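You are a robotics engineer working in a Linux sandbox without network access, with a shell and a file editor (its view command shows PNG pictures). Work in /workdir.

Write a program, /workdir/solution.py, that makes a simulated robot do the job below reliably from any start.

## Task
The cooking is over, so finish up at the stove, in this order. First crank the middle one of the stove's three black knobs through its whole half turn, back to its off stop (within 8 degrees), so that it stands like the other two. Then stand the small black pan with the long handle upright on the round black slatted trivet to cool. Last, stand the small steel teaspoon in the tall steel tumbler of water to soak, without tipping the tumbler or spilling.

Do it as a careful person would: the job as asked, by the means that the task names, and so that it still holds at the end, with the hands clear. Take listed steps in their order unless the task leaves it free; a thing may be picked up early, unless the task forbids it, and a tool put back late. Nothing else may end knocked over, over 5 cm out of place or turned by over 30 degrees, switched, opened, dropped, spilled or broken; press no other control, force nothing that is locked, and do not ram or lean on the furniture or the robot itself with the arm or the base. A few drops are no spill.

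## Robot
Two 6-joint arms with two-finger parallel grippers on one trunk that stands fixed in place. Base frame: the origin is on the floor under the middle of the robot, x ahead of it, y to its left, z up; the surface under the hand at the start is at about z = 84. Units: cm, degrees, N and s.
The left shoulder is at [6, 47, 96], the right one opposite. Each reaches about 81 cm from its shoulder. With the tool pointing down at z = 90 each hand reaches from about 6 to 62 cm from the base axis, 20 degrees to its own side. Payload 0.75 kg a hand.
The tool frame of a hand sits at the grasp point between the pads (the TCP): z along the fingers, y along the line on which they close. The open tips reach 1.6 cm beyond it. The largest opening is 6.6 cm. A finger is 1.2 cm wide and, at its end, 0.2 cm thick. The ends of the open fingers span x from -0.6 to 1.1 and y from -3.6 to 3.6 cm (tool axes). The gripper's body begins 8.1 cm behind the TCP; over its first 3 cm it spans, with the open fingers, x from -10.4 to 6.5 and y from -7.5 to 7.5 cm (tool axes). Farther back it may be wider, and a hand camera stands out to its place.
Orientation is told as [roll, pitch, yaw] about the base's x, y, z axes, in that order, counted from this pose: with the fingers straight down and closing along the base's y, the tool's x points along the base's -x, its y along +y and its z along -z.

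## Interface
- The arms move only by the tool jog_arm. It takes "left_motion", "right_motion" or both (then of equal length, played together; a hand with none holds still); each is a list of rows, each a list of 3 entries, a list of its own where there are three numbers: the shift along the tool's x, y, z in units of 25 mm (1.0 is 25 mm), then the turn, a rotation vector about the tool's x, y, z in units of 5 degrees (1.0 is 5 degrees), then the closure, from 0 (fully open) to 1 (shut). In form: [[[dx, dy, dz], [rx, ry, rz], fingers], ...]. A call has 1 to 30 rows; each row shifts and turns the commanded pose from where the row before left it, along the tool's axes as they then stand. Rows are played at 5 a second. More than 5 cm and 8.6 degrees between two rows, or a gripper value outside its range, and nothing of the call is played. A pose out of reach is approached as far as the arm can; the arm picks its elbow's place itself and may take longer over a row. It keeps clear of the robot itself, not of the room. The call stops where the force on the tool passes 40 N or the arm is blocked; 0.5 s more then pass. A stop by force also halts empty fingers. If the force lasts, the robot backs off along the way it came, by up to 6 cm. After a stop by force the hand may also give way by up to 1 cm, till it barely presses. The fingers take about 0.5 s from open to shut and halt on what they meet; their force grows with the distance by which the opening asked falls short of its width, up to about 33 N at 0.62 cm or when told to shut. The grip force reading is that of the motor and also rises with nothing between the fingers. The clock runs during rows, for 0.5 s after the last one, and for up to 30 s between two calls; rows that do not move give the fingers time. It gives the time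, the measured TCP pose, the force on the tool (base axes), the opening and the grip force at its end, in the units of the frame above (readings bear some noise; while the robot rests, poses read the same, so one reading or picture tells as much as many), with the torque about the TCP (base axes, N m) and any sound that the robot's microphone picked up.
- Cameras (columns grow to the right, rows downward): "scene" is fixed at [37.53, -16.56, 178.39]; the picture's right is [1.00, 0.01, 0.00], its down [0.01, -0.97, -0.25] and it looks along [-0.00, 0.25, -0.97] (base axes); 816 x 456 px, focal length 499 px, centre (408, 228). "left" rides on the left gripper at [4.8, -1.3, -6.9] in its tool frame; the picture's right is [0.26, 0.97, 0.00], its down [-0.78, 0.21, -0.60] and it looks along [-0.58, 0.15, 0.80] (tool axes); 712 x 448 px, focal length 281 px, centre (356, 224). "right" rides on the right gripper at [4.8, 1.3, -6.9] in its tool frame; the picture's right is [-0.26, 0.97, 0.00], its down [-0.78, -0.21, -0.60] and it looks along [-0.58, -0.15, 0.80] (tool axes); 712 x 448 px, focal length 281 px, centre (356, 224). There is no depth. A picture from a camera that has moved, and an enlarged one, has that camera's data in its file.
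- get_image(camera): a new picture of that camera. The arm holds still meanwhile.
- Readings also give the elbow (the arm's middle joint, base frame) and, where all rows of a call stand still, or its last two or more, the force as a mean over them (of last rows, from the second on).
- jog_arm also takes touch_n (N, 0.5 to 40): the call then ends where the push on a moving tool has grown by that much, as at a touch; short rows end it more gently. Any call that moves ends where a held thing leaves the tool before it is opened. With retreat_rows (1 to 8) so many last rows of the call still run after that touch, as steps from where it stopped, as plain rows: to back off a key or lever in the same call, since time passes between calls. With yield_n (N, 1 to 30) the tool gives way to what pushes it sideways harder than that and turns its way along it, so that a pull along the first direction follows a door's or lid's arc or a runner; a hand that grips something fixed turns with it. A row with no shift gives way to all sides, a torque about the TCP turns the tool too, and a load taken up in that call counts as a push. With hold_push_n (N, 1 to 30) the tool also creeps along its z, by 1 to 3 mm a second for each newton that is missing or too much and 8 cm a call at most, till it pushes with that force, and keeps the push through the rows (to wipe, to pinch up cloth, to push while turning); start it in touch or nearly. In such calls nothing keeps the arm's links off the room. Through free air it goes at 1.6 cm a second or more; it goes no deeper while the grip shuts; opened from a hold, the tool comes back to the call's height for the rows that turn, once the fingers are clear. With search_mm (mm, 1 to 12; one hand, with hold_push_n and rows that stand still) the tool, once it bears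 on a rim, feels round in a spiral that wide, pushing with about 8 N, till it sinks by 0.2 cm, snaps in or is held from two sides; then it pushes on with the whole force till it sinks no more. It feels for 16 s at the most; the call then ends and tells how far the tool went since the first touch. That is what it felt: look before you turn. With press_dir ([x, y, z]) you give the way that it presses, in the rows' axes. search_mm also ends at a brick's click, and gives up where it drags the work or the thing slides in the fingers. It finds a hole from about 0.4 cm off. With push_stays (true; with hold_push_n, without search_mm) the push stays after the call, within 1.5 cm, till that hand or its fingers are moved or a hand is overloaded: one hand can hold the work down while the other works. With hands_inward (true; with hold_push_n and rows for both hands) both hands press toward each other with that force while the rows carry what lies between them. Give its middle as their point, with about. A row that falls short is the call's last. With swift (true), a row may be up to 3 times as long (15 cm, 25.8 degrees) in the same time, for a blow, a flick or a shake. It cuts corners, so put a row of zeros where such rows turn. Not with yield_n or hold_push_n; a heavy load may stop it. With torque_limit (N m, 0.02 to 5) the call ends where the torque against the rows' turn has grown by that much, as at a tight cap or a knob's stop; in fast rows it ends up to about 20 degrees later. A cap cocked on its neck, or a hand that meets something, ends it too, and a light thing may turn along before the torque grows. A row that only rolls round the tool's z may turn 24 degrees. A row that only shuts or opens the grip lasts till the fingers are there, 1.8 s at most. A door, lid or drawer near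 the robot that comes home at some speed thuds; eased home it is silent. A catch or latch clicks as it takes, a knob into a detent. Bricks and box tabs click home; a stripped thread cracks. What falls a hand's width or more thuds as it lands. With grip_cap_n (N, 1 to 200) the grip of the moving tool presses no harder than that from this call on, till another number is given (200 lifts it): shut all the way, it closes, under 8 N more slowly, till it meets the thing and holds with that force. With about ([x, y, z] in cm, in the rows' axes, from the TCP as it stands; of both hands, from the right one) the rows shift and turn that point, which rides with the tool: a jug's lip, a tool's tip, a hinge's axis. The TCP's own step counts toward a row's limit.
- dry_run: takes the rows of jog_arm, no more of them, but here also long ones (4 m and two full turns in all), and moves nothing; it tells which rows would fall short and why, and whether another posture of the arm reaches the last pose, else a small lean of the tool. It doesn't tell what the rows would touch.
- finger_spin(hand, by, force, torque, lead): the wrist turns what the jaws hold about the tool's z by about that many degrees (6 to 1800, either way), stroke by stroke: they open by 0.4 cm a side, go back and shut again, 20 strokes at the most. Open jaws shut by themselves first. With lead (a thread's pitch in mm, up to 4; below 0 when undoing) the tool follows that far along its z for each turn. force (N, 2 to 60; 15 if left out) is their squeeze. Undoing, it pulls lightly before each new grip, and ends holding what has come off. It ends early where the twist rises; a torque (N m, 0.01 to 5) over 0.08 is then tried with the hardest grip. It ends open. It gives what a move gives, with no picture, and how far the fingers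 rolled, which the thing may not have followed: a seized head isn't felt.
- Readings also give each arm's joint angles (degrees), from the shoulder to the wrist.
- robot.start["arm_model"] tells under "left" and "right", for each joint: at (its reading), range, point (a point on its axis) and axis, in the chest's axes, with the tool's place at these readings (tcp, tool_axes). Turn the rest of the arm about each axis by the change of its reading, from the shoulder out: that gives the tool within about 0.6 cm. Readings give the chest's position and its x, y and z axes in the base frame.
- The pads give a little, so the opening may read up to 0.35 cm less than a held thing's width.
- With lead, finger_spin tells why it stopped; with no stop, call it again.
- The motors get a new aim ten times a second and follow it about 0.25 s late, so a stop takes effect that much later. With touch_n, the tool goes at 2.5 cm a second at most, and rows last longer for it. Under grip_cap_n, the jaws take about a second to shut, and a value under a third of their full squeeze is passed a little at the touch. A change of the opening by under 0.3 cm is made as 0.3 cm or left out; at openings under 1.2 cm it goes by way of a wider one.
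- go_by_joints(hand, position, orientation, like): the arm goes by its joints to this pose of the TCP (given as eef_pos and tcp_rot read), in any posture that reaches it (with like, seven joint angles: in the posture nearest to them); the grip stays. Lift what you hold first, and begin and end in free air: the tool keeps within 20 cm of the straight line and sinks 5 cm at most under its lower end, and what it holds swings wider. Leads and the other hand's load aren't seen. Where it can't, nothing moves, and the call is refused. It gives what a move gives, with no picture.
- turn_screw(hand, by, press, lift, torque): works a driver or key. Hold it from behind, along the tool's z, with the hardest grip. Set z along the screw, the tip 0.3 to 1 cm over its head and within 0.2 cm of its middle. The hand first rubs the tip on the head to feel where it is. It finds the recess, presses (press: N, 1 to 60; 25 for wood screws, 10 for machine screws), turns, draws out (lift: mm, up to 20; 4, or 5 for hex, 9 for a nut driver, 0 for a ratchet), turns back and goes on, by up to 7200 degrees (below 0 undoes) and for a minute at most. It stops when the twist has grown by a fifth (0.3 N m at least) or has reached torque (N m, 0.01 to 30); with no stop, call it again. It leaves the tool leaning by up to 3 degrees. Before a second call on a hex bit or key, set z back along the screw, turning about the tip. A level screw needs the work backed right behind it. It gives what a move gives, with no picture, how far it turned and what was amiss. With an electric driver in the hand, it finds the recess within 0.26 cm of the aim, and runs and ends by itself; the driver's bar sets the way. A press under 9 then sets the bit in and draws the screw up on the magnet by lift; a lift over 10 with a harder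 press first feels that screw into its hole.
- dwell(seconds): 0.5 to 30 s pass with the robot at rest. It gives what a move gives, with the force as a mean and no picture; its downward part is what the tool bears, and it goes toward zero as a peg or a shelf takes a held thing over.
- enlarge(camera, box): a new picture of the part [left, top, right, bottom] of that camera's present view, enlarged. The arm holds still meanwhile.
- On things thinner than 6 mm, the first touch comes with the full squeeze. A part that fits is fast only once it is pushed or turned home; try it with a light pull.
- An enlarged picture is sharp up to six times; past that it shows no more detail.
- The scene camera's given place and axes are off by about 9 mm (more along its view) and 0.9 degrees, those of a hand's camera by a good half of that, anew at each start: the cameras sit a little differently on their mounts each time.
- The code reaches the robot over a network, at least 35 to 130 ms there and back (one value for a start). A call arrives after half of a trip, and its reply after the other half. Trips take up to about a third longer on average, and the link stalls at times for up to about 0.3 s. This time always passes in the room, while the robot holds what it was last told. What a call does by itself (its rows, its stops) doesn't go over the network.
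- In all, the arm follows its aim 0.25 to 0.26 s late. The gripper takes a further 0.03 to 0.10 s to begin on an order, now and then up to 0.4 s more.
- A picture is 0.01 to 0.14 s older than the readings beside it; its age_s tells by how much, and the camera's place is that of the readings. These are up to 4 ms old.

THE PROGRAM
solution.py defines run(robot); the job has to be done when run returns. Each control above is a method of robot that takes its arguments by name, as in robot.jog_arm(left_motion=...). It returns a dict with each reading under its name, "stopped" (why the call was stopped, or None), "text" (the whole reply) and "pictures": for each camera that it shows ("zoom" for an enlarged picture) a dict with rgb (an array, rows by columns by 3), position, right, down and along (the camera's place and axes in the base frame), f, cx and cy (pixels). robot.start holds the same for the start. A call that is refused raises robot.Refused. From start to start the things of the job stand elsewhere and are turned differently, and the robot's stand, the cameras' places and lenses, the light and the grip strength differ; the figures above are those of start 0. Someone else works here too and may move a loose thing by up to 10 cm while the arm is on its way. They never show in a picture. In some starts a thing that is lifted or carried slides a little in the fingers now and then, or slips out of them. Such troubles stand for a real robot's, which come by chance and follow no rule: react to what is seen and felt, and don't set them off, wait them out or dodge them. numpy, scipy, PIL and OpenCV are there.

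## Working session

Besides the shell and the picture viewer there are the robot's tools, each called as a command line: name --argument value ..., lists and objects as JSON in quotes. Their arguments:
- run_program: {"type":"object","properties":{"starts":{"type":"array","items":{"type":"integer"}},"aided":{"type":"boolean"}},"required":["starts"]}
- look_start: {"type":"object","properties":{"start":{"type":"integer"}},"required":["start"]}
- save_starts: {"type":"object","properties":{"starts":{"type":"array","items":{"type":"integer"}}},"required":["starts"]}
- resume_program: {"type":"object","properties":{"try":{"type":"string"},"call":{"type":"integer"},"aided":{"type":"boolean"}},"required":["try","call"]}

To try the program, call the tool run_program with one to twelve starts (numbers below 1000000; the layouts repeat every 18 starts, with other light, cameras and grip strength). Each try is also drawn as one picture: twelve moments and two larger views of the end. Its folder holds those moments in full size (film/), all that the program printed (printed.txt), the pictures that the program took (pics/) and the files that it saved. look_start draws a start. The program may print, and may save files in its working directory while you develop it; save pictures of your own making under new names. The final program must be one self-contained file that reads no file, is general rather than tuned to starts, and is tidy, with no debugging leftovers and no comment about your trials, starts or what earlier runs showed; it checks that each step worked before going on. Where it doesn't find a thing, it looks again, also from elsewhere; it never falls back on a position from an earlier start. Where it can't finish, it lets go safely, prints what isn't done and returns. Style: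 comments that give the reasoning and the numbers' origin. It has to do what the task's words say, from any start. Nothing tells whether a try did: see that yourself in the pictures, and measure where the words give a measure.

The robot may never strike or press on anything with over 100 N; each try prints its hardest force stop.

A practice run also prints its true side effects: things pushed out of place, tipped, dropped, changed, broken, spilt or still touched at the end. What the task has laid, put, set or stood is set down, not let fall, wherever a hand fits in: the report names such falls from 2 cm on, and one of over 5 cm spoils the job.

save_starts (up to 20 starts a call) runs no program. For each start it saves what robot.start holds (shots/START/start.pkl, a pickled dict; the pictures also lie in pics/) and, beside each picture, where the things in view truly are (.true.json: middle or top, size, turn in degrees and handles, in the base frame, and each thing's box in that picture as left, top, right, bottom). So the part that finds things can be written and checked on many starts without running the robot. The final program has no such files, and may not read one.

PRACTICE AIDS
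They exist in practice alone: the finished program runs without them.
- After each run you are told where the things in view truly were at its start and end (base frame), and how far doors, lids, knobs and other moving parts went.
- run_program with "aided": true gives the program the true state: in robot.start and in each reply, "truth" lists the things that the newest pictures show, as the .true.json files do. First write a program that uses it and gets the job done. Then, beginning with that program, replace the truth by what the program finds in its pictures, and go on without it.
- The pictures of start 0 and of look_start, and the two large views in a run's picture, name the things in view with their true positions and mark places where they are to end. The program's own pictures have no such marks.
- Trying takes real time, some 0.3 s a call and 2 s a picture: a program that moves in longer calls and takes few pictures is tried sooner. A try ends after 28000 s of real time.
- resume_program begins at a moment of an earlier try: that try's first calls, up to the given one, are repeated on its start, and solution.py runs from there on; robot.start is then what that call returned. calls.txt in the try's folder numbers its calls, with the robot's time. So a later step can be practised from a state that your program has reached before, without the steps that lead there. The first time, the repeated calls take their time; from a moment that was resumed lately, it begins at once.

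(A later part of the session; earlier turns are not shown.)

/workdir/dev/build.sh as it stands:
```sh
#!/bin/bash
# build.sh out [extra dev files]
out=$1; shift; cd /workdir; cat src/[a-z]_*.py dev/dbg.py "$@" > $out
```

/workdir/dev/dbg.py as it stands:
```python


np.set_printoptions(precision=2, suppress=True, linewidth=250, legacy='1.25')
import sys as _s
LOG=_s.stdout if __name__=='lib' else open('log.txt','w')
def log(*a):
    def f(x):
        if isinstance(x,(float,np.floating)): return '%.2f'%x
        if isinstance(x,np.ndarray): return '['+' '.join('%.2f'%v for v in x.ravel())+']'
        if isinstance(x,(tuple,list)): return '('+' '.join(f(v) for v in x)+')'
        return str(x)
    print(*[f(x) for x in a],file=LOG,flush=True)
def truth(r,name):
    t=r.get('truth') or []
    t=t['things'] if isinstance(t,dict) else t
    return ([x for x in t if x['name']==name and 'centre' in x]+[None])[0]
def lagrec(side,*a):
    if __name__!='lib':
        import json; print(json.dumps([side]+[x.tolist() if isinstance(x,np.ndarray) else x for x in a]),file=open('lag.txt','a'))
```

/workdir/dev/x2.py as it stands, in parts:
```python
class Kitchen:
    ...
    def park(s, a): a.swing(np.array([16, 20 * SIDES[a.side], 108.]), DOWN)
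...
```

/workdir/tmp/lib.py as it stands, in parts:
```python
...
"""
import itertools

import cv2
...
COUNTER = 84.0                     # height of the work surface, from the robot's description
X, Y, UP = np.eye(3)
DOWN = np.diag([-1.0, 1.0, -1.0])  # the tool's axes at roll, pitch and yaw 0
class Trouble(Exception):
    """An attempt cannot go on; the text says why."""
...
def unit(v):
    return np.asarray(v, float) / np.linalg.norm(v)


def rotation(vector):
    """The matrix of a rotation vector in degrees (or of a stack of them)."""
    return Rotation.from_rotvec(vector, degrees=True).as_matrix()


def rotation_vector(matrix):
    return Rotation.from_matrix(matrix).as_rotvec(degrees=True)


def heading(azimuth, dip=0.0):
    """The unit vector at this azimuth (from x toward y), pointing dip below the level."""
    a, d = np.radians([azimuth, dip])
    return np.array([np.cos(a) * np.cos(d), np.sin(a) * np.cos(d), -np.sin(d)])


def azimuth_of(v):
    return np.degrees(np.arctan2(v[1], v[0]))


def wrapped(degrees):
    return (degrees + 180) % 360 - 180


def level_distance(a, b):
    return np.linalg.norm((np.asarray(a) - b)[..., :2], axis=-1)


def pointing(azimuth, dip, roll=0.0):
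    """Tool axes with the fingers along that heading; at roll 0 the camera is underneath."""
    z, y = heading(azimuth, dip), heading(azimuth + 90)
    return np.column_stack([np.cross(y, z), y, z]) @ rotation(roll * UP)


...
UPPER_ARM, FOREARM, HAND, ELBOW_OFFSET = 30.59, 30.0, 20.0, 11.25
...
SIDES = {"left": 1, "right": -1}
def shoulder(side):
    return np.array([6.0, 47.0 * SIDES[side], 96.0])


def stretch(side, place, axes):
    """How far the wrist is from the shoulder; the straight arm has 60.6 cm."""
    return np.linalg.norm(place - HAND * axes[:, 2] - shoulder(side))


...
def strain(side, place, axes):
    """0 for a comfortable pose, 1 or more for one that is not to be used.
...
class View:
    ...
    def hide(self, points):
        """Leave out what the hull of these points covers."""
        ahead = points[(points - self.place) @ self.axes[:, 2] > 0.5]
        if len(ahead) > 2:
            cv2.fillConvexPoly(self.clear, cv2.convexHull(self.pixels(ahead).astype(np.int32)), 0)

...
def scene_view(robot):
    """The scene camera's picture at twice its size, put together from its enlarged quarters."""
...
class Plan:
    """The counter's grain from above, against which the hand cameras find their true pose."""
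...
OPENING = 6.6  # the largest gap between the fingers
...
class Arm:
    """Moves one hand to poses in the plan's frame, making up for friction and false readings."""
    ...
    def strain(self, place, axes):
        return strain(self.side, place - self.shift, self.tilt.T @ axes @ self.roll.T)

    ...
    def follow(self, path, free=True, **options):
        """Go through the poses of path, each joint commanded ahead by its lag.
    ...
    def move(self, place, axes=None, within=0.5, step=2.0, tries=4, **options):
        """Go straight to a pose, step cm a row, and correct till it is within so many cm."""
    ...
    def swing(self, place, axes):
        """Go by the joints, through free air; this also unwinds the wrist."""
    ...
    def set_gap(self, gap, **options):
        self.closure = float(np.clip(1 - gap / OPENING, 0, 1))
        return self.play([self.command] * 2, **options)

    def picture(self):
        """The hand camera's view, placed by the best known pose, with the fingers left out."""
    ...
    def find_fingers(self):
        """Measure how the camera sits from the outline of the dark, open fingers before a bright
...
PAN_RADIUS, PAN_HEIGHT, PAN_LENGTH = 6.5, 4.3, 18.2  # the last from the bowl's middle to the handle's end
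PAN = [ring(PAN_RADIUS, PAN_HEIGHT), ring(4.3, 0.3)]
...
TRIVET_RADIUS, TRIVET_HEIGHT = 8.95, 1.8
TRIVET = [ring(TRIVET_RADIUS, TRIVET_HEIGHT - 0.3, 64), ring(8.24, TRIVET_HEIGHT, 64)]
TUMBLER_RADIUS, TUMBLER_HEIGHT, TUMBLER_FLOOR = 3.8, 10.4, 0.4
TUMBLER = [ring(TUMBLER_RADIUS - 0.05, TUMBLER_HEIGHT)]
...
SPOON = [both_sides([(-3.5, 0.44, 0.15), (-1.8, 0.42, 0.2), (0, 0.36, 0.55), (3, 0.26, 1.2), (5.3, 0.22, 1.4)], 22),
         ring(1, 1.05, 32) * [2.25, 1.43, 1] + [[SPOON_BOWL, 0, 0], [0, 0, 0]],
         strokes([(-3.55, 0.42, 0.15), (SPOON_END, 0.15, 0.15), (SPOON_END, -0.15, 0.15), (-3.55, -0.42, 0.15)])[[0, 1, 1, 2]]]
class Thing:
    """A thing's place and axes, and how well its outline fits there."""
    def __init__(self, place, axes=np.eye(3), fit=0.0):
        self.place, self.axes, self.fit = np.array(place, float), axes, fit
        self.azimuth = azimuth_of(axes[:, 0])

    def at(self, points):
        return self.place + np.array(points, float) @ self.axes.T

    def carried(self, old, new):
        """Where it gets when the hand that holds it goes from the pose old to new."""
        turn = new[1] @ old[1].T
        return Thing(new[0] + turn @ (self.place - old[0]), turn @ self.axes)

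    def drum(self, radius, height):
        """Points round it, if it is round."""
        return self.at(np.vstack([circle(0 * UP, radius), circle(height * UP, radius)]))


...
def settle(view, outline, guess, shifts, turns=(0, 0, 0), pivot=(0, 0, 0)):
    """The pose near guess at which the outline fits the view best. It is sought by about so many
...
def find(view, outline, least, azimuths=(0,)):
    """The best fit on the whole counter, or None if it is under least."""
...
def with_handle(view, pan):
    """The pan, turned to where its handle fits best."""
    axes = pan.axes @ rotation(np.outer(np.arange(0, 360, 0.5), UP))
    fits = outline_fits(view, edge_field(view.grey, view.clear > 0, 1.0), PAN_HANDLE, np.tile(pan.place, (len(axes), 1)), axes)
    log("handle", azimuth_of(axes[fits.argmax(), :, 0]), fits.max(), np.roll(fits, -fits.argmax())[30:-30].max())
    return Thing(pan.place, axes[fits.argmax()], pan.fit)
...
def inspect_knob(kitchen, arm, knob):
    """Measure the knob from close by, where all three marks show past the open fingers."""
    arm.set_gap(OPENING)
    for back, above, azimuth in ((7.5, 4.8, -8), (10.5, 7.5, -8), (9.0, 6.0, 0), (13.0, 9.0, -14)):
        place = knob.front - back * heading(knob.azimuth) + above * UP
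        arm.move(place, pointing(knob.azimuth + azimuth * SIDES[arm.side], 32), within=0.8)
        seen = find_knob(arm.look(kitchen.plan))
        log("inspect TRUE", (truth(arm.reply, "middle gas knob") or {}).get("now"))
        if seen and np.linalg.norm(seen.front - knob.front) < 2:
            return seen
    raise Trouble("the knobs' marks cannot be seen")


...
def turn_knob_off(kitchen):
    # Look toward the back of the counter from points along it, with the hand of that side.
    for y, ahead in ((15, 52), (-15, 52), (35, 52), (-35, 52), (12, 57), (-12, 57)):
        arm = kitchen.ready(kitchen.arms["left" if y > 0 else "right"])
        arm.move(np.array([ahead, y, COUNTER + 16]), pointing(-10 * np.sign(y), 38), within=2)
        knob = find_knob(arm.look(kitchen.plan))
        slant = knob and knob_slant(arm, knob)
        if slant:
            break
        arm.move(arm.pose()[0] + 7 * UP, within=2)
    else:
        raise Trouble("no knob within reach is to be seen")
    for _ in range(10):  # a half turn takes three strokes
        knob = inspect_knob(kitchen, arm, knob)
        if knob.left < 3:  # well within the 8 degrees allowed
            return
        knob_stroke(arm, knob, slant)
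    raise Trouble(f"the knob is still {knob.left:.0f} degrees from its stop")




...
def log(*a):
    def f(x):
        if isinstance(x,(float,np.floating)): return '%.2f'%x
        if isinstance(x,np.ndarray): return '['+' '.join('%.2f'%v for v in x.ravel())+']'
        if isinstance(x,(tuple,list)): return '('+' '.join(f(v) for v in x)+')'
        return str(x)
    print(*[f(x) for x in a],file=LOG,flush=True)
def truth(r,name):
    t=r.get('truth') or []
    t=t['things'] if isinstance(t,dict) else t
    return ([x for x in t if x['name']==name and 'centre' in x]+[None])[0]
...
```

View /workdir/tmp/o.png

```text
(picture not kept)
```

```bash
cd /workdir
cat > src/g_kitchen.py <<'E'


# --------------------------------------------------------------------------- the whole kitchen

def block(*spans):
    """Points that fill a box, at most 2 cm apart."""
    return np.array(list(itertools.product(*(np.linspace(a, b, int((b - a) / 2) + 2) for a, b in spans))))


# The gripper in tool axes, as the other hand's camera shows it: a cross within the given bounds.
HAND_BODY = np.vstack([block((-2.7, 2.7), (-3.7, 3.7), (-8.1, -4.5)),     # the fingers' roots
                       block((-2.2, 2.2), (-7.5, 7.5), (-11.1, -8.1)),    # their rail
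                       block((-11.5, -4), (-2.7, 2.7), (-14, -9)),        # a housing
                       block((2, 6.5), (-2.3, 2.3), (-10.5, -7)),         # the camera
                       block((-4, 3.5), (-3.5, 3.5), (-24, -11.1))])      # the wrist
SAFE_HEIGHT = COUNTER + 21  # where the hand passes over the tumbler with the spoon in it


def hand_points(place, axes):
    return place + HAND_BODY @ axes.T


def handle_points(pan):
    return pan.at([(along, 0, 3.2 + 0.18 * along) for along in np.linspace(PAN_RADIUS, PAN_LENGTH - 0.7, 8)])


def distance_to_drum(points, foot, radius, height):
    return np.maximum(level_distance(points, foot) - radius, points[:, 2] - foot[2] - height).min()


def distance_to_tumbler(points, tumbler):
    return distance_to_drum(points, tumbler.place, TUMBLER_RADIUS, TUMBLER_HEIGHT)


def distance_to_pan(points, pan):
    return min(distance_to_drum(points, pan.place, PAN_RADIUS, PAN_HEIGHT),
               np.linalg.norm(points[:, None] - handle_points(pan), axis=2).min() - 1)


class Kitchen:
    """The two arms, the plan of the counter, and the things as they were last seen."""

    def __init__(self, robot):
        self.robot = robot
        self.arms = {side: Arm(robot, side) for side in SIDES}
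        self.pan = self.trivet = self.tumbler = self.spoon = None

    def hulls(self):
        """Points round each known thing, for leaving it out of a picture."""
        hulls = [thing.drum(radius + 0.3, height) for thing, radius, height in (
            (self.pan, PAN_RADIUS, PAN_HEIGHT), (self.trivet, TRIVET_RADIUS, TRIVET_HEIGHT),
            (self.tumbler, TUMBLER_RADIUS, TUMBLER_HEIGHT)) if thing]
        if self.pan:
            hulls.append(self.pan.at(block((PAN_RADIUS, PAN_LENGTH + 0.3), (-1, 1), (4, 6.8))))
        return hulls

    def look(self, arm):
        return arm.look(self.plan, self.hulls())

    def survey(self):
        """Find all things afresh in the scene camera's view, with the arms out of it."""
        for arm in self.arms.values():
            self.park(arm)
        view = self.scene = scene_view(self.robot)
        self.pan = self.trivet = self.tumbler = self.spoon = None
        self.search(view)
        for hull in self.hulls():
            view.hide(hull)
        self.plan = Plan(view)

    def search(self, view):
        """Look for the things that are not known, the plainest first. Each is then left out, as
        the pan's floor is as round as the tumbler, and its handle as slim as the spoon. The least
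        fits lie midway between those of the things and those of the clutter most like them."""
        if not self.pan:
            pan = find(view, PAN, 0.52)
            self.pan = pan and with_handle(view, pan)
        for name, outline, least, azimuths in (("trivet", TRIVET, 0.3, (0,)), ("tumbler", TUMBLER, 0.56, (0,)),
                                               ("spoon", SPOON, 0.62, range(0, 360, 5))):
            for hull in self.hulls()[::1 if name != "trivet" else 9][:None if name != "trivet" or self.pan else 0]:
                view.hide(hull)
            setattr(self, name, getattr(self, name) or find(view, outline, least, azimuths))
E
python3 - <<'E'
import sys; sys.path[:0]=['/workdir/dev']
E
```

```text
(no output)
```

```bash
cd /workdir && python3 - <<'E'
import re
s=open('src/g_kitchen.py').read()
s=s[:s.index('class Kitchen:')]+'''def overhead(arm, place, axes):
    """The pose high over this one, drawn toward the shoulder where the arm would get straight."""
    top = np.array([*place[:2], max(place[2], SAFE_HEIGHT)])
    outward = unit((top - HAND * axes[:, 2] - shoulder(arm.side)) * [1, 1, 0])
    return top - 1.1 * max(0, stretch(arm.side, top - arm.shift, axes) - 56) * outward, axes


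class Load:
    """A thing in a hand."""

    def __init__(self, arm, thing):
        self.arm = arm
        self.update(thing)

    def update(self, thing):
        self.thing, self.hand = thing, self.arm.pose()

    def now(self):
        return self.thing.carried(self.hand, self.arm.pose())

    def hand_for(self, goal):
        return Thing(*self.hand).carried(self.thing.pose, goal.pose).pose


class Kitchen:
    """The two arms, the plan of the counter, and the things as they were last seen."""

    def __init__(self, robot):
        self.robot = robot
        self.arms = {side: Arm(robot, side) for side in SIDES}
        self.pan = self.trivet = self.tumbler = self.spoon = None

    def travel(self, arm, place, axes):
        """Bring an empty hand up, and by way of its joints high over this pose."""
        if arm.pose()[0][2] < SAFE_HEIGHT - 3:
            arm.move(*overhead(arm, *arm.pose()), within=2, step=3)
        arm.swing(*overhead(arm, place, axes))

    def park(self, arm):
        home = np.array([16, 20 * SIDES[arm.side], COUNTER + 24])  # before the counter, out of the scene camera's way
        if np.linalg.norm(arm.pose()[0] - home) > 5:
            self.travel(arm, home, DOWN)

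    def ready(self, arm):
        """The arm, with its camera's seat measured; the bright wall is straight ahead."""
        for dip in (12, 4, 20, -4):
            if arm.seat is None:
                self.travel(arm, np.array([48, 20 * SIDES[arm.side], COUNTER + 23]), pointing(0, dip))
                arm.set_gap(OPENING)
                arm.find_fingers()
        return arm

    def hulls(self):
        """Points round each raised thing that is known."""
        hulls = [thing.drum(radius + 0.3, height) for thing, radius, height in (
            (self.pan, PAN_RADIUS, PAN_HEIGHT), (self.trivet, TRIVET_RADIUS, TRIVET_HEIGHT),
            (self.tumbler, TUMBLER_RADIUS, TUMBLER_HEIGHT)) if thing]
        return hulls + ([self.pan.at(block((PAN_RADIUS, PAN_LENGTH), (-1, 1), (4.3, 6.5)))] if self.pan else [])

    def without_things(self, view):
        for hull in self.hulls():
            view.hide(hull)
        return view

    def look(self, arm):
        return arm.look(self.plan, self.hulls())

    def search(self, view):
        """Look for the things that are not known, each with those before it left out: the pan's
        floor is as round as the tumbler, and its handle as slim as the spoon. The least fits lie
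        midway between those of the things and those of the clutter that is most like them."""
        pan = self.pan = self.pan or find(view, PAN, 0.5)
        self.trivet = self.trivet or find(self.without_things(copy.deepcopy(view)), TRIVET, 0.3)
        if pan and pan.fit:
            if self.trivet and level_distance(pan.place, self.trivet.place) < TRIVET_RADIUS:  # then it stands higher
                eye = view.place - pan.at(PAN_HEIGHT * UP)
                pan = settle(view, PAN, Thing(pan.place + eye / eye[2] * TRIVET_HEIGHT), (0.2, 0.2, 0))
            self.pan = with_handle(view, pan)
        self.tumbler = self.tumbler or find(self.without_things(view), TUMBLER, 0.56)
        self.spoon = self.spoon or find(self.without_things(view), SPOON, 0.62, range(0, 360, 5))

    def survey(self, *needed):
        """Find all things afresh with the scene camera, and missing ones with the hands' cameras."""
        for arm in self.arms.values():
            self.park(arm)
        self.pan = self.trivet = self.tumbler = self.spoon = None
        self.scene = scene_view(self.robot)
        self.search(copy.deepcopy(self.scene))
        self.plan = Plan(self.without_things(copy.deepcopy(self.scene)))
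        for x, y in ((42, 10), (42, -10), (42, 30), (42, -30), (56, 12), (56, -12)):
            if all(getattr(self, name) for name in needed):
                return
            arm = self.ready(self.arms["left" if y > 0 else "right"])
            self.travel(arm, np.array([x, y, SAFE_HEIGHT]), pointing(0, 115 if x < 50 else 75))
            arm.set_gap(OPENING)
            self.search(self.look(arm))
            self.park(arm)
        for name in needed:
            if not getattr(self, name):
                raise Trouble(f"the {name} is nowhere to be seen")
'''
s=s.replace('''        pan = self.pan = self.pan or find(view, PAN, 0.5)
''','''        pan = None if self.pan else find(view, PAN, 0.5)
        self.pan = self.pan or pan
''').replace("if pan and pan.fit:","if pan:")
open('src/g_kitchen.py','w').write(s)
s=open('src/a_head.py').read().replace("import itertools\n","import copy\nimport itertools\n"); open('src/a_head.py','w').write(s)
s=open('src/f_things.py').read().replace("        self.azimuth = azimuth_of(axes[:, 0])\n","        self.pose, self.azimuth = (self.place, axes), azimuth_of(axes[:, 0])\n"); open('src/f_things.py','w').write(s)
s=open('src/h_knob.py').read().replace("arm.look(kitchen.plan)","kitchen.look(arm)")
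s=s.replace('''        arm = kitchen.ready(kitchen.arms["left" if y > 0 else "right"])
        arm.move(np.array([ahead, y, COUNTER + 16]), pointing(-10 * np.sign(y), 38), within=2)
''','''        arm = kitchen.ready(kitchen.arms["left" if y > 0 else "right"])
        pose = np.array([ahead, y, COUNTER + (16 if y > 0 else 19)]), pointing(-10 * np.sign(y), 38)
        kitchen.travel(arm, *pose)
        arm.move(*pose, within=2)
''').replace("        arm.move(arm.pose()[0] + 7 * UP, within=2)\n","        kitchen.park(arm)\n")
open('src/h_knob.py','w').write(s)
E
cat > src/i_pan.py <<'E'
# ----------------------------------------------------------------------------- step 2: the pan

PAN_CARRY = 3.3  # over the counter: clear of the trivet, and no hard fall should it slip
PAN_OFFSET = 1.8  # the handle draws the pan's weight this far from the bowl's middle


def rim_pose(pan, around, flip):
    """The hand astride the pan's wall, which leans out by 14 degrees, at that angle from the
    handle. Taken by its round handle, the heavy pan would swivel between the narrow pads."""
    outward, up = pan.axes @ heading(around), pan.axes[:, 2]
    z = -unit(up + np.tan(np.radians(14)) * outward)
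    y = flip * unit(outward - (outward @ z) * z)
    return pan.place + 5.9 * outward + 3.0 * up, np.column_stack([np.cross(y, z), y, z])


def off_tumbler(pan, tumbler):
    """The level way from the tumbler to the nearest part of the pan's handle."""
    points = handle_points(pan)
    return unit((points[level_distance(points, tumbler.place).argmin()] - tumbler.place) * [1, 1, 0])


def pan_way(pan, trivet, azimuth):
    """The pan's poses on the way to above the trivet. It turns late, when its handle is free."""
    start, end = (np.array([*place[:2], COUNTER + PAN_CARRY])
                  for place in (pan.place, trivet.place - PAN_OFFSET * heading(azimuth)))
    turn = wrapped(azimuth - pan.azimuth)
    count = int(max(level_distance(start, end) / 1.3, abs(turn) / 3.5)) + 1
    return [Thing(start + (end - start) * part, rotation((pan.azimuth + turn * part ** 2) * UP))
            for part in np.linspace(0, 1, count + 1)[1:]]


def plan_pan(kitchen):
    """The arm, the grip and the handle's last azimuth; at best it points to the back, out of the way."""
    pan, tumbler, plans = kitchen.pan, kitchen.tumbler, []
    drawn = Thing(pan.place + 2 * off_tumbler(pan, tumbler), pan.axes)
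    for azimuth in range(-120, 121, 20):
        way = pan_way(drawn, kitchen.trivet, azimuth)
        gap = min(distance_to_tumbler(np.vstack([handle_points(pose), pose.drum(PAN_RADIUS, 4)]), tumbler) for pose in way)
        for arm, around, flip in itertools.product(kitchen.arms.values(), (180, 160, 200, 140, 220), (1, -1)):
            hands = [rim_pose(pose, around, flip) for pose in [pan] + way[::-4][::-1]]
            room = min(distance_to_tumbler(hand_points(*hand), tumbler) for hand in hands)
            cost = 3 * max(arm.strain(*hand) for hand in hands) + max(0, 1.5 - gap) + max(0, 3 - room)
            plans.append((cost + abs(around - 180) / 40 + abs(azimuth) / 120, cost, arm, around, flip, azimuth))
    _, cost, *plan = min(plans, key=lambda plan: plan[0])
    log("pan plan", cost, plan[0].side, plan[1:])
    if cost > 3:
        raise Trouble("the pan cannot be reached and carried safely")
    return plan


def see_pan(kitchen, arm):
    """Find the standing pan from close by. By the trivet it may lie with one side on its edge."""
    pan, view = kitchen.pan, kitchen.look(arm)
    loose = level_distance(pan.place, kitchen.trivet.place) < TRIVET_RADIUS + PAN_RADIUS - 1
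    seen = settle(view, PAN, pan, (0.6, 0.6, 0.7 * loose), (5 * loose, 5 * loose, 0), PAN_HEIGHT * UP)
    log("see pan", seen.fit, seen.place - pan.place, loose, "6dof", (lambda t: (t.fit, t.place - seen.place, rotation_vector(t.axes @ seen.axes.T)))(settle(view, PAN, seen, (.3, .3, .6), (5, 5, 0), PAN_HEIGHT * UP)), tru(arm.reply, "pan"))
    if seen.fit < 0.42 or level_distance(seen.place, pan.place) > 2:
        raise Trouble("the pan is no longer where it was seen")
    kitchen.pan = seen


def see_held_pan(kitchen, load):
    """Measure how the pan hangs, as it sags a little in the grip and may have slipped."""
    arm = load.arm
    kitchen.pan = load.now()
    view = kitchen.look(arm)
    pan = load.now()
    grip = (arm.pose()[0] - pan.place) @ pan.axes
    seen = max((settle(view, PAN, pan, (0.1, 0.2, 0.2 * wide), (2 * wide, 3 * wide, 1), grip) for wide in (1, 3)), key=lambda thing: thing.fit)
    log("held pan", arm.reading["t"], seen.fit, seen.place, rotation_vector(seen.axes @ rotation(-seen.azimuth * UP)), seen.azimuth, "gap", arm.gap, tru(arm.reply, "pan"))
    if not 0.1 < arm.gap < 0.9 or seen.fit < 0.4 or grip[2] > PAN_HEIGHT + 1:
        raise Trouble("the pan has slipped in the fingers")
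    kitchen.pan = seen
    load.update(seen)


def take_pan(kitchen, arm, around, flip):
    kitchen.travel(kitchen.ready(arm), *rim_pose(kitchen.pan, around, flip))
    arm.set_gap(OPENING)
    for back in (9, 3.8):  # the last look is from just over the rim, since someone may move the pan
        place, axes = rim_pose(kitchen.pan, around, flip)
        arm.move(place - back * axes[:, 2], axes)
        see_pan(kitchen, arm)
    # The closing pads draw the pan to their middle: let that be away from the tumbler.
    pan = Thing(kitchen.pan.place + 0.35 * off_tumbler(kitchen.pan, kitchen.tumbler), kitchen.pan.axes)
    place, axes = rim_pose(pan, around, flip)
    arm.set_gap(2.8)
    arm.move(place - 3.4 * axes[:, 2], axes, within=0.25, step=1)
    arm.move(place, axes, step=0.7, tries=1, free=False)
    arm.set_gap(0, grip_cap_n=200)
    log("gripped", arm.gap, arm.pose()[0] - place, tru(arm.reading, "pan"), tru(arm.reading, "tumbler"))
    return Load(arm, pan)


def carry_pan(kitchen, load, azimuth):
    """Bring the held pan level over the trivet, wherever that is by now."""
    arm, pan = load.arm, load.now()
    see_held_pan(kitchen, load)
    for height in (1.2, PAN_CARRY):  # on the first centimetre the arm learns the weight
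        place = np.array([*(pan.place + 2 * off_tumbler(pan, kitchen.tumbler))[:2], max(COUNTER + height, pan.place[2] + 1)])
        arm.move(*load.hand_for(Thing(place, rotation(pan.azimuth * UP))), within=0.4, step=0.6)
        see_held_pan(kitchen, load)
    for _ in range(3):
        way = pan_way(load.now(), kitchen.trivet, azimuth)
        for first in range(0, len(way), 9):
            arm.follow([load.hand_for(pose) for pose in way[first:first + 9]])
            see_held_pan(kitchen, load)
        view = scene_view(kitchen.robot)
        view.hide(kitchen.pan.drum(PAN_RADIUS + 0.3, PAN_HEIGHT))
        trivet = find(view, TRIVET, 0.27)
        log("trivet at hover", trivet and (trivet.place - kitchen.trivet.place, trivet.fit))
        if not trivet or level_distance(trivet.place, kitchen.trivet.place) < 1:
            return
        kitchen.trivet = trivet


def let_pan_go(kitchen, load, unloaded):
    """Lower the pan onto whatever is under it, open, and draw the fingers out along its wall."""
    arm, pan = load.arm, load.now()
    floor = COUNTER + TRIVET_HEIGHT * (level_distance(pan.place, kitchen.trivet.place) < TRIVET_RADIUS + 4)
    if arm.gap > 0.1:
        place, axes = load.hand_for(Thing([*pan.place[:2], floor], rotation(pan.azimuth * UP)))
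        arm.move(place, axes, step=0.4, tries=1, free=False)
        arm.sag = unloaded  # hands the weight over
        arm.move(place - 0.15 * UP, axes, step=0.4, tries=1, free=False)
        log("set down", arm.pose()[0] - place, tru(arm.reading, "pan"))
    arm.sag = unloaded
    arm.set_gap(2.2)
    place, axes = arm.pose()
    log("opened", tru(arm.reading, "pan"), tru(arm.reading, "trivet"))
    arm.move(place - 5 * axes[:, 2], step=1, tries=1)


def pan_on_trivet(kitchen):
    """Whether the pan's floor (4.3 cm in radius) and its weight are well within the trivet."""
    pan, trivet = kitchen.pan, kitchen.trivet
    return level_distance(pan.place, trivet.place) < 4 and level_distance(pan.at([PAN_OFFSET, 0, 0]), trivet.place) < 1.8


def stand_pan_on_trivet(kitchen):
    """One attempt; True if the look before it shows that none is needed any more."""
    kitchen.survey("pan", "trivet", "tumbler")
    log("survey", [(n, getattr(kitchen, n) and (getattr(kitchen, n).place, getattr(kitchen, n).azimuth)) for n in ("pan", "trivet", "tumbler", "spoon")])
    if pan_on_trivet(kitchen):
        return True
    arm, around, flip, azimuth = plan_pan(kitchen)
    load = take_pan(kitchen, arm, around, flip)
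    unloaded = arm.sag
    try:
        carry_pan(kitchen, load, azimuth)
    finally:
        let_pan_go(kitchen, load, unloaded)
    return False


E
cat >> dev/dbg.py <<'E'
def tru(r,n):
    t=truth(r,{'pan':'small black tempering pan','spoon':'teaspoon','tumbler':'steel tumbler'}.get(n,n))
    return 'T:%s -'%n if not t else 'T:%s %s yaw %s tilt %s z %s'%(n,t['centre'],t.get('yaw'),t.get('tilt'),t.get('foot_top_z'))
E
cat > dev/x6.py <<'E'


def run(robot):
    K = Kitchen(robot)
    for _ in range(4):
        try:
            if stand_pan_on_trivet(K): break
        except Trouble as e: log('TROUBLE', e)
E
dev/build.sh solution.py dev/x6.py; dev/build.sh tmp/lib.py; cat > tmp/pp.py <<'E'
import sys,time; sys.path[:0]=['dev','tmp']
from lib import *; import dio
class F: pass
for s in (0,14):
    r=F(); r.start=dio.start(s); K=Kitchen(r); d=np.array([5,5,0])*(s==14)
    K.trivet=Thing(np.array([38,28,84])+d); K.tumbler=Thing(np.array([44,-17,84])+d)
    for m in ([0,0,0],[9,0,0],[-9,0,0],[0,9,0],[-7,-7,0],[7,7,0]):
        K.pan=Thing(np.array([42,4.2,84])+d+m,rotation(-90*UP)); t=time.time()
        try: plan_pan(K)
        except Trouble as e: print(e)
    print(time.time()-t)
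E
python3 tmp/pp.py
```

```text
pan plan 0 left (180 1 0)
pan plan 0 left (200 -1 0)
pan plan 0 left (180 1 0)
pan plan 0 left (180 1 0)
pan plan 0 left (180 1 0)
pan plan 0 left (180 1 0)
0.38640904426574707
pan plan 0 left (180 1 0)
pan plan 0 left (200 -1 0)
pan plan 0 left (180 1 0)
pan plan 0 left (180 1 0)
pan plan 0 left (180 1 0)
pan plan 0 left (180 1 0)
0.4594767093658447
```

run_program --starts '[0,1,9,14]' --aided true

```text
start 0: the program ran to its end; ended at 60 s after 48 calls; force stops 0; side effects: none; picture: runs/021_start0/film.png
truly, at the start (base frame, cm): middle gas knob middle [72.7, 12.4, 88.9], turned to 180.0 degrees (shut 0.0, open 180.0); small black tempering pan middle [42.0, -1.7, 87.3], turned -90.0 degrees; trivet top [38.0, 28.0, 85.8], turned -90.0 degrees; teaspoon middle [55.0, -5.0, 84.7], turned -90.0 degrees; steel tumbler middle [44.0, -17.0, 89.2], turned -90.0 degrees; trivet middle [38.0, 28.0, 84.9], turned -90.0 degrees; lighter plunger middle [60.1, -3.6, 85.0], slid to -0.0 (shut 0.0, open 1.4); kitchen scale middle [40.0, -42.0, 84.9], turned -86.0 degrees; steel gas lighter middle [68.0, -5.5, 84.9], turned 166.0 degrees; left gas knob middle [72.7, 23.3, 88.9], turned to -0.0 degrees (shut 0.0, open 180.0); pot tongs handle middle [66.0, 40.9, 85.3], turned to -6.0 degrees (shut -6.0, open 35.0); steel pot tongs middle [63.6, 42.2, 85.6], turned 151.0 degrees; tall steel besan tin lid middle [65.0, -40.0, 96.5], turned -90.0 degrees; tall steel besan tin middle [65.0, -40.0, 90.5], turned -90.0 degrees; right gas knob middle [72.7, 1.2, 88.9], turned to -0.0 degrees (shut 0.0, open 180.0)
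truly, at the end (base frame, cm): middle gas knob middle [72.7, 12.4, 88.9], turned to 180.0 degrees (shut 0.0, open 180.0); small black tempering pan middle [41.1, 25.5, 89.1], turned -23.0 degrees; trivet top [38.0, 28.0, 85.8], turned -90.0 degrees; teaspoon middle [55.0, -5.0, 84.7], turned -90.0 degrees; tumbler top [44.0, -17.0, 84.4], turned -90.0 degrees; trivet middle [38.0, 28.0, 84.9], turned -90.0 degrees; steel tumbler middle [44.0, -17.0, 89.2], turned -90.0 degrees; kitchen scale middle [40.0, -42.0, 84.9], turned -86.0 degrees
truly, parts that move: middle gas knob turns from 0 (shut) to 180 (open) degrees: 180 at the start, 180 to 180 on the way, 180 at the end; lighter plunger slides from 0 (shut) to 14 (open) mm: -0 at the start, -0 to -0 on the way, -0 at the end; left gas knob turns from 0 (shut) to 180 (open) degrees: -0 at the start, -0 to -0 on the way, -0 at the end; pot tongs handle turns from -6 (shut) to 35 (open) degrees: -6 at the start, -6 to -6 on the way, -6 at the end; right gas knob turns from 0 (shut) to 180 (open) degrees: -0 at the start, -0 to -0 on the way, -0 at the end

start 1: the program ran to its end; ended at 60 s after 49 calls; force stops 0; side effects: none; picture: runs/021_start1/film.png
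truly, at the start (base frame, cm): middle gas knob middle [72.7, 17.4, 88.9], turned to 180.0 degrees (shut 0.0, open 180.0); small black tempering pan middle [42.0, 3.2, 87.3], turned -90.0 degrees; trivet top [38.0, 33.0, 85.8], turned -90.0 degrees; teaspoon middle [55.0, 0.0, 84.7], turned -90.0 degrees; trivet middle [38.0, 33.0, 84.9], turned -90.0 degrees; steel tumbler middle [44.0, -12.0, 89.2], turned -90.0 degrees; lighter plunger middle [60.1, 1.4, 85.0], slid to -0.0 (shut 0.0, open 1.4); left gas knob middle [72.7, 28.3, 88.9], turned to -0.0 degrees (shut 0.0, open 180.0); kitchen scale middle [40.0, -37.0, 84.9], turned -86.0 degrees; steel gas lighter middle [68.0, -0.5, 84.9], turned 166.0 degrees; right gas knob middle [72.7, 6.2, 88.9], turned to -0.0 degrees (shut 0.0, open 180.0); kitchen scale tare button middle [31.8, -43.1, 85.9], slid to -0.0 (shut 0.0, open 0.2); pot tongs handle middle [66.0, 45.9, 85.3], turned to -6.0 degrees (shut -6.0, open 35.0); steel pot tongs middle [63.6, 47.2, 85.6], turned 151.0 degrees
truly, at the end (base frame, cm): middle gas knob middle [72.7, 17.4, 88.9], turned to 180.0 degrees (shut 0.0, open 180.0); small black tempering pan middle [41.9, 31.4, 89.1], turned -7.0 degrees; trivet top [38.0, 33.0, 85.8], turned -90.0 degrees; teaspoon middle [55.0, 0.0, 84.7], turned -90.0 degrees; tumbler top [44.0, -12.0, 84.4], turned -90.0 degrees; trivet middle [38.0, 33.0, 84.9], turned -90.0 degrees; steel tumbler middle [44.0, -12.0, 89.2], turned -90.0 degrees; kitchen scale tare button middle [31.8, -43.1, 85.9], slid to -0.0 (shut 0.0, open 0.2); kitchen scale middle [40.0, -37.0, 84.9], turned -86.0 degrees
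truly, parts that move: middle gas knob turns from 0 (shut) to 180 (open) degrees: 180 at the start, 180 to 180 on the way, 180 at the end; lighter plunger slides from 0 (shut) to 14 (open) mm: -0 at the start, -0 to -0 on the way, -0 at the end; left gas knob turns from 0 (shut) to 180 (open) degrees: -0 at the start, -0 to -0 on the way, -0 at the end; right gas knob turns from 0 (shut) to 180 (open) degrees: -0 at the start, -0 to -0 on the way, -0 at the end; kitchen scale tare button slides from 0 (shut) to 2 (open) mm: -0 at the start, -0 to -0 on the way, -0 at the end; pot tongs handle turns from -6 (shut) to 35 (open) degrees: -6 at the start, -6 to -6 on the way, -6 at the end

start 9: the program ran to its end; ended at 60 s after 43 calls; force stops 0; side effects: none; picture: runs/021_start9/film.png
truly, at the start (base frame, cm): middle gas knob middle [72.7, 12.4, 88.9], turned to 180.0 degrees (shut 0.0, open 180.0); small black tempering pan middle [42.0, -1.7, 87.3], turned -90.0 degrees; trivet top [38.0, 28.0, 85.8], turned -90.0 degrees; teaspoon middle [55.0, -5.0, 84.7], turned -90.0 degrees; trivet middle [38.0, 28.0, 84.9], turned -90.0 degrees; steel tumbler middle [44.0, -17.0, 89.2], turned -90.0 degrees; lighter plunger middle [60.1, -3.6, 85.0], slid to -0.0 (shut 0.0, open 1.4); kitchen scale middle [40.0, -42.0, 84.9], turned -86.0 degrees; pot tongs handle middle [66.0, 40.9, 85.3], turned to -6.0 degrees (shut -6.0, open 35.0); steel pot tongs middle [63.6, 42.2, 85.6], turned 151.0 degrees; left gas knob middle [72.7, 23.3, 88.9], turned to -0.0 degrees (shut 0.0, open 180.0); steel gas lighter middle [68.0, -5.5, 84.9], turned 166.0 degrees; kitchen scale tare button middle [31.8, -48.1, 85.9], slid to -0.0 (shut 0.0, open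 0.2); tall steel besan tin lid middle [65.0, -40.0, 96.5], turned -90.0 degrees; right gas knob middle [72.7, 1.2, 88.9], turned to -0.0 degrees (shut 0.0, open 180.0); tall steel besan tin middle [65.0, -40.0, 90.5], turned -90.0 degrees
truly, at the end (base frame, cm): middle gas knob middle [72.7, 12.4, 88.9], turned to 180.0 degrees (shut 0.0, open 180.0); small black tempering pan middle [41.7, 27.3, 89.1], turned -5.0 degrees; trivet top [38.0, 28.0, 85.8], turned -90.0 degrees; teaspoon middle [55.0, -5.0, 84.7], turned -90.0 degrees; tumbler top [44.0, -17.0, 84.4], turned -90.0 degrees; trivet middle [38.0, 28.0, 84.9], turned -90.0 degrees; steel tumbler middle [44.0, -17.0, 89.2], turned -90.0 degrees; kitchen scale tare button middle [31.8, -48.1, 85.9], slid to -0.0 (shut 0.0, open 0.2); kitchen scale middle [40.0, -42.0, 84.9], turned -86.0 degrees
truly, parts that move: middle gas knob turns from 0 (shut) to 180 (open) degrees: 180 at the start, 180 to 180 on the way, 180 at the end; lighter plunger slides from 0 (shut) to 14 (open) mm: -0 at the start, -0 to -0 on the way, -0 at the end; pot tongs handle turns from -6 (shut) to 35 (open) degrees: -6 at the start, -6 to -6 on the way, -6 at the end; left gas knob turns from 0 (shut) to 180 (open) degrees: -0 at the start, -0 to -0 on the way, -0 at the end; kitchen scale tare button slides from 0 (shut) to 2 (open) mm: -0 at the start, -0 to -0 on the way, -0 at the end; right gas knob turns from 0 (shut) to 180 (open) degrees: -0 at the start, -0 to -0 on the way, -0 at the end

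start 14: the program ran to its end; ended at 60 s after 48 calls; force stops 0; side effects: none; picture: runs/021_start14/film.png
truly, at the start (base frame, cm): middle gas knob middle [77.7, 17.4, 88.9], turned to 180.0 degrees (shut 0.0, open 180.0); small black tempering pan middle [47.0, 3.3, 87.3], turned -90.0 degrees; trivet top [43.0, 33.0, 85.8], turned -90.0 degrees; teaspoon middle [60.0, 0.0, 84.7], turned -90.0 degrees; tumbler top [49.0, -12.0, 84.4], turned -90.0 degrees; steel tumbler middle [49.0, -12.0, 89.2], turned -90.0 degrees; trivet middle [43.0, 33.0, 84.9], turned -90.0 degrees; kitchen scale middle [45.0, -37.0, 84.9], turned -86.0 degrees; lighter plunger middle [65.1, 1.4, 85.0], slid to -0.0 (shut 0.0, open 1.4); kitchen scale tare button middle [36.8, -43.1, 85.9], slid to -0.0 (shut 0.0, open 0.2); steel gas lighter middle [73.0, -0.5, 84.9], turned 166.0 degrees; tall steel besan tin lid middle [70.0, -35.0, 96.5], turned -90.0 degrees
truly, at the end (base frame, cm): middle gas knob middle [77.7, 17.4, 88.9], turned to 180.0 degrees (shut 0.0, open 180.0); small black tempering pan middle [46.4, 33.4, 89.1], turned 9.0 degrees; trivet top [43.0, 33.0, 85.8], turned -90.0 degrees; teaspoon middle [60.0, 0.0, 84.7], turned -90.0 degrees; tumbler top [49.0, -12.0, 84.4], turned -90.0 degrees; trivet middle [43.0, 33.0, 84.9], turned -90.0 degrees; kitchen scale tare button middle [36.8, -43.1, 85.9], slid to -0.0 (shut 0.0, open 0.2); steel tumbler middle [49.0, -12.0, 89.2], turned -90.0 degrees; kitchen scale middle [45.0, -37.0, 84.9], turned -86.0 degrees
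truly, parts that move: middle gas knob turns from 0 (shut) to 180 (open) degrees: 180 at the start, 180 to 180 on the way, 180 at the end; lighter plunger slides from 0 (shut) to 14 (open) mm: -0 at the start, -0 to -0 on the way, -0 at the end; kitchen scale tare button slides from 0 (shut) to 2 (open) mm: -0 at the start, -0 to -0 on the way, -0 at the end; left gas knob turns from 0 (shut) to 180 (open) degrees: -0 at the start, -0 to -0 on the way, -0 at the end; right gas knob turns from 0 (shut) to 180 (open) degrees: -0 at the start, -0 to -0 on the way, -0 at the end; top drawer slides from 0 (shut) to 475 (open) mm: 0 at the start, 0 to 0 on the way, 0 at the end; pot tongs handle turns from -6 (shut) to 35 (open) degrees: -6 at the start, -6 to -6 on the way, -6 at the end
```

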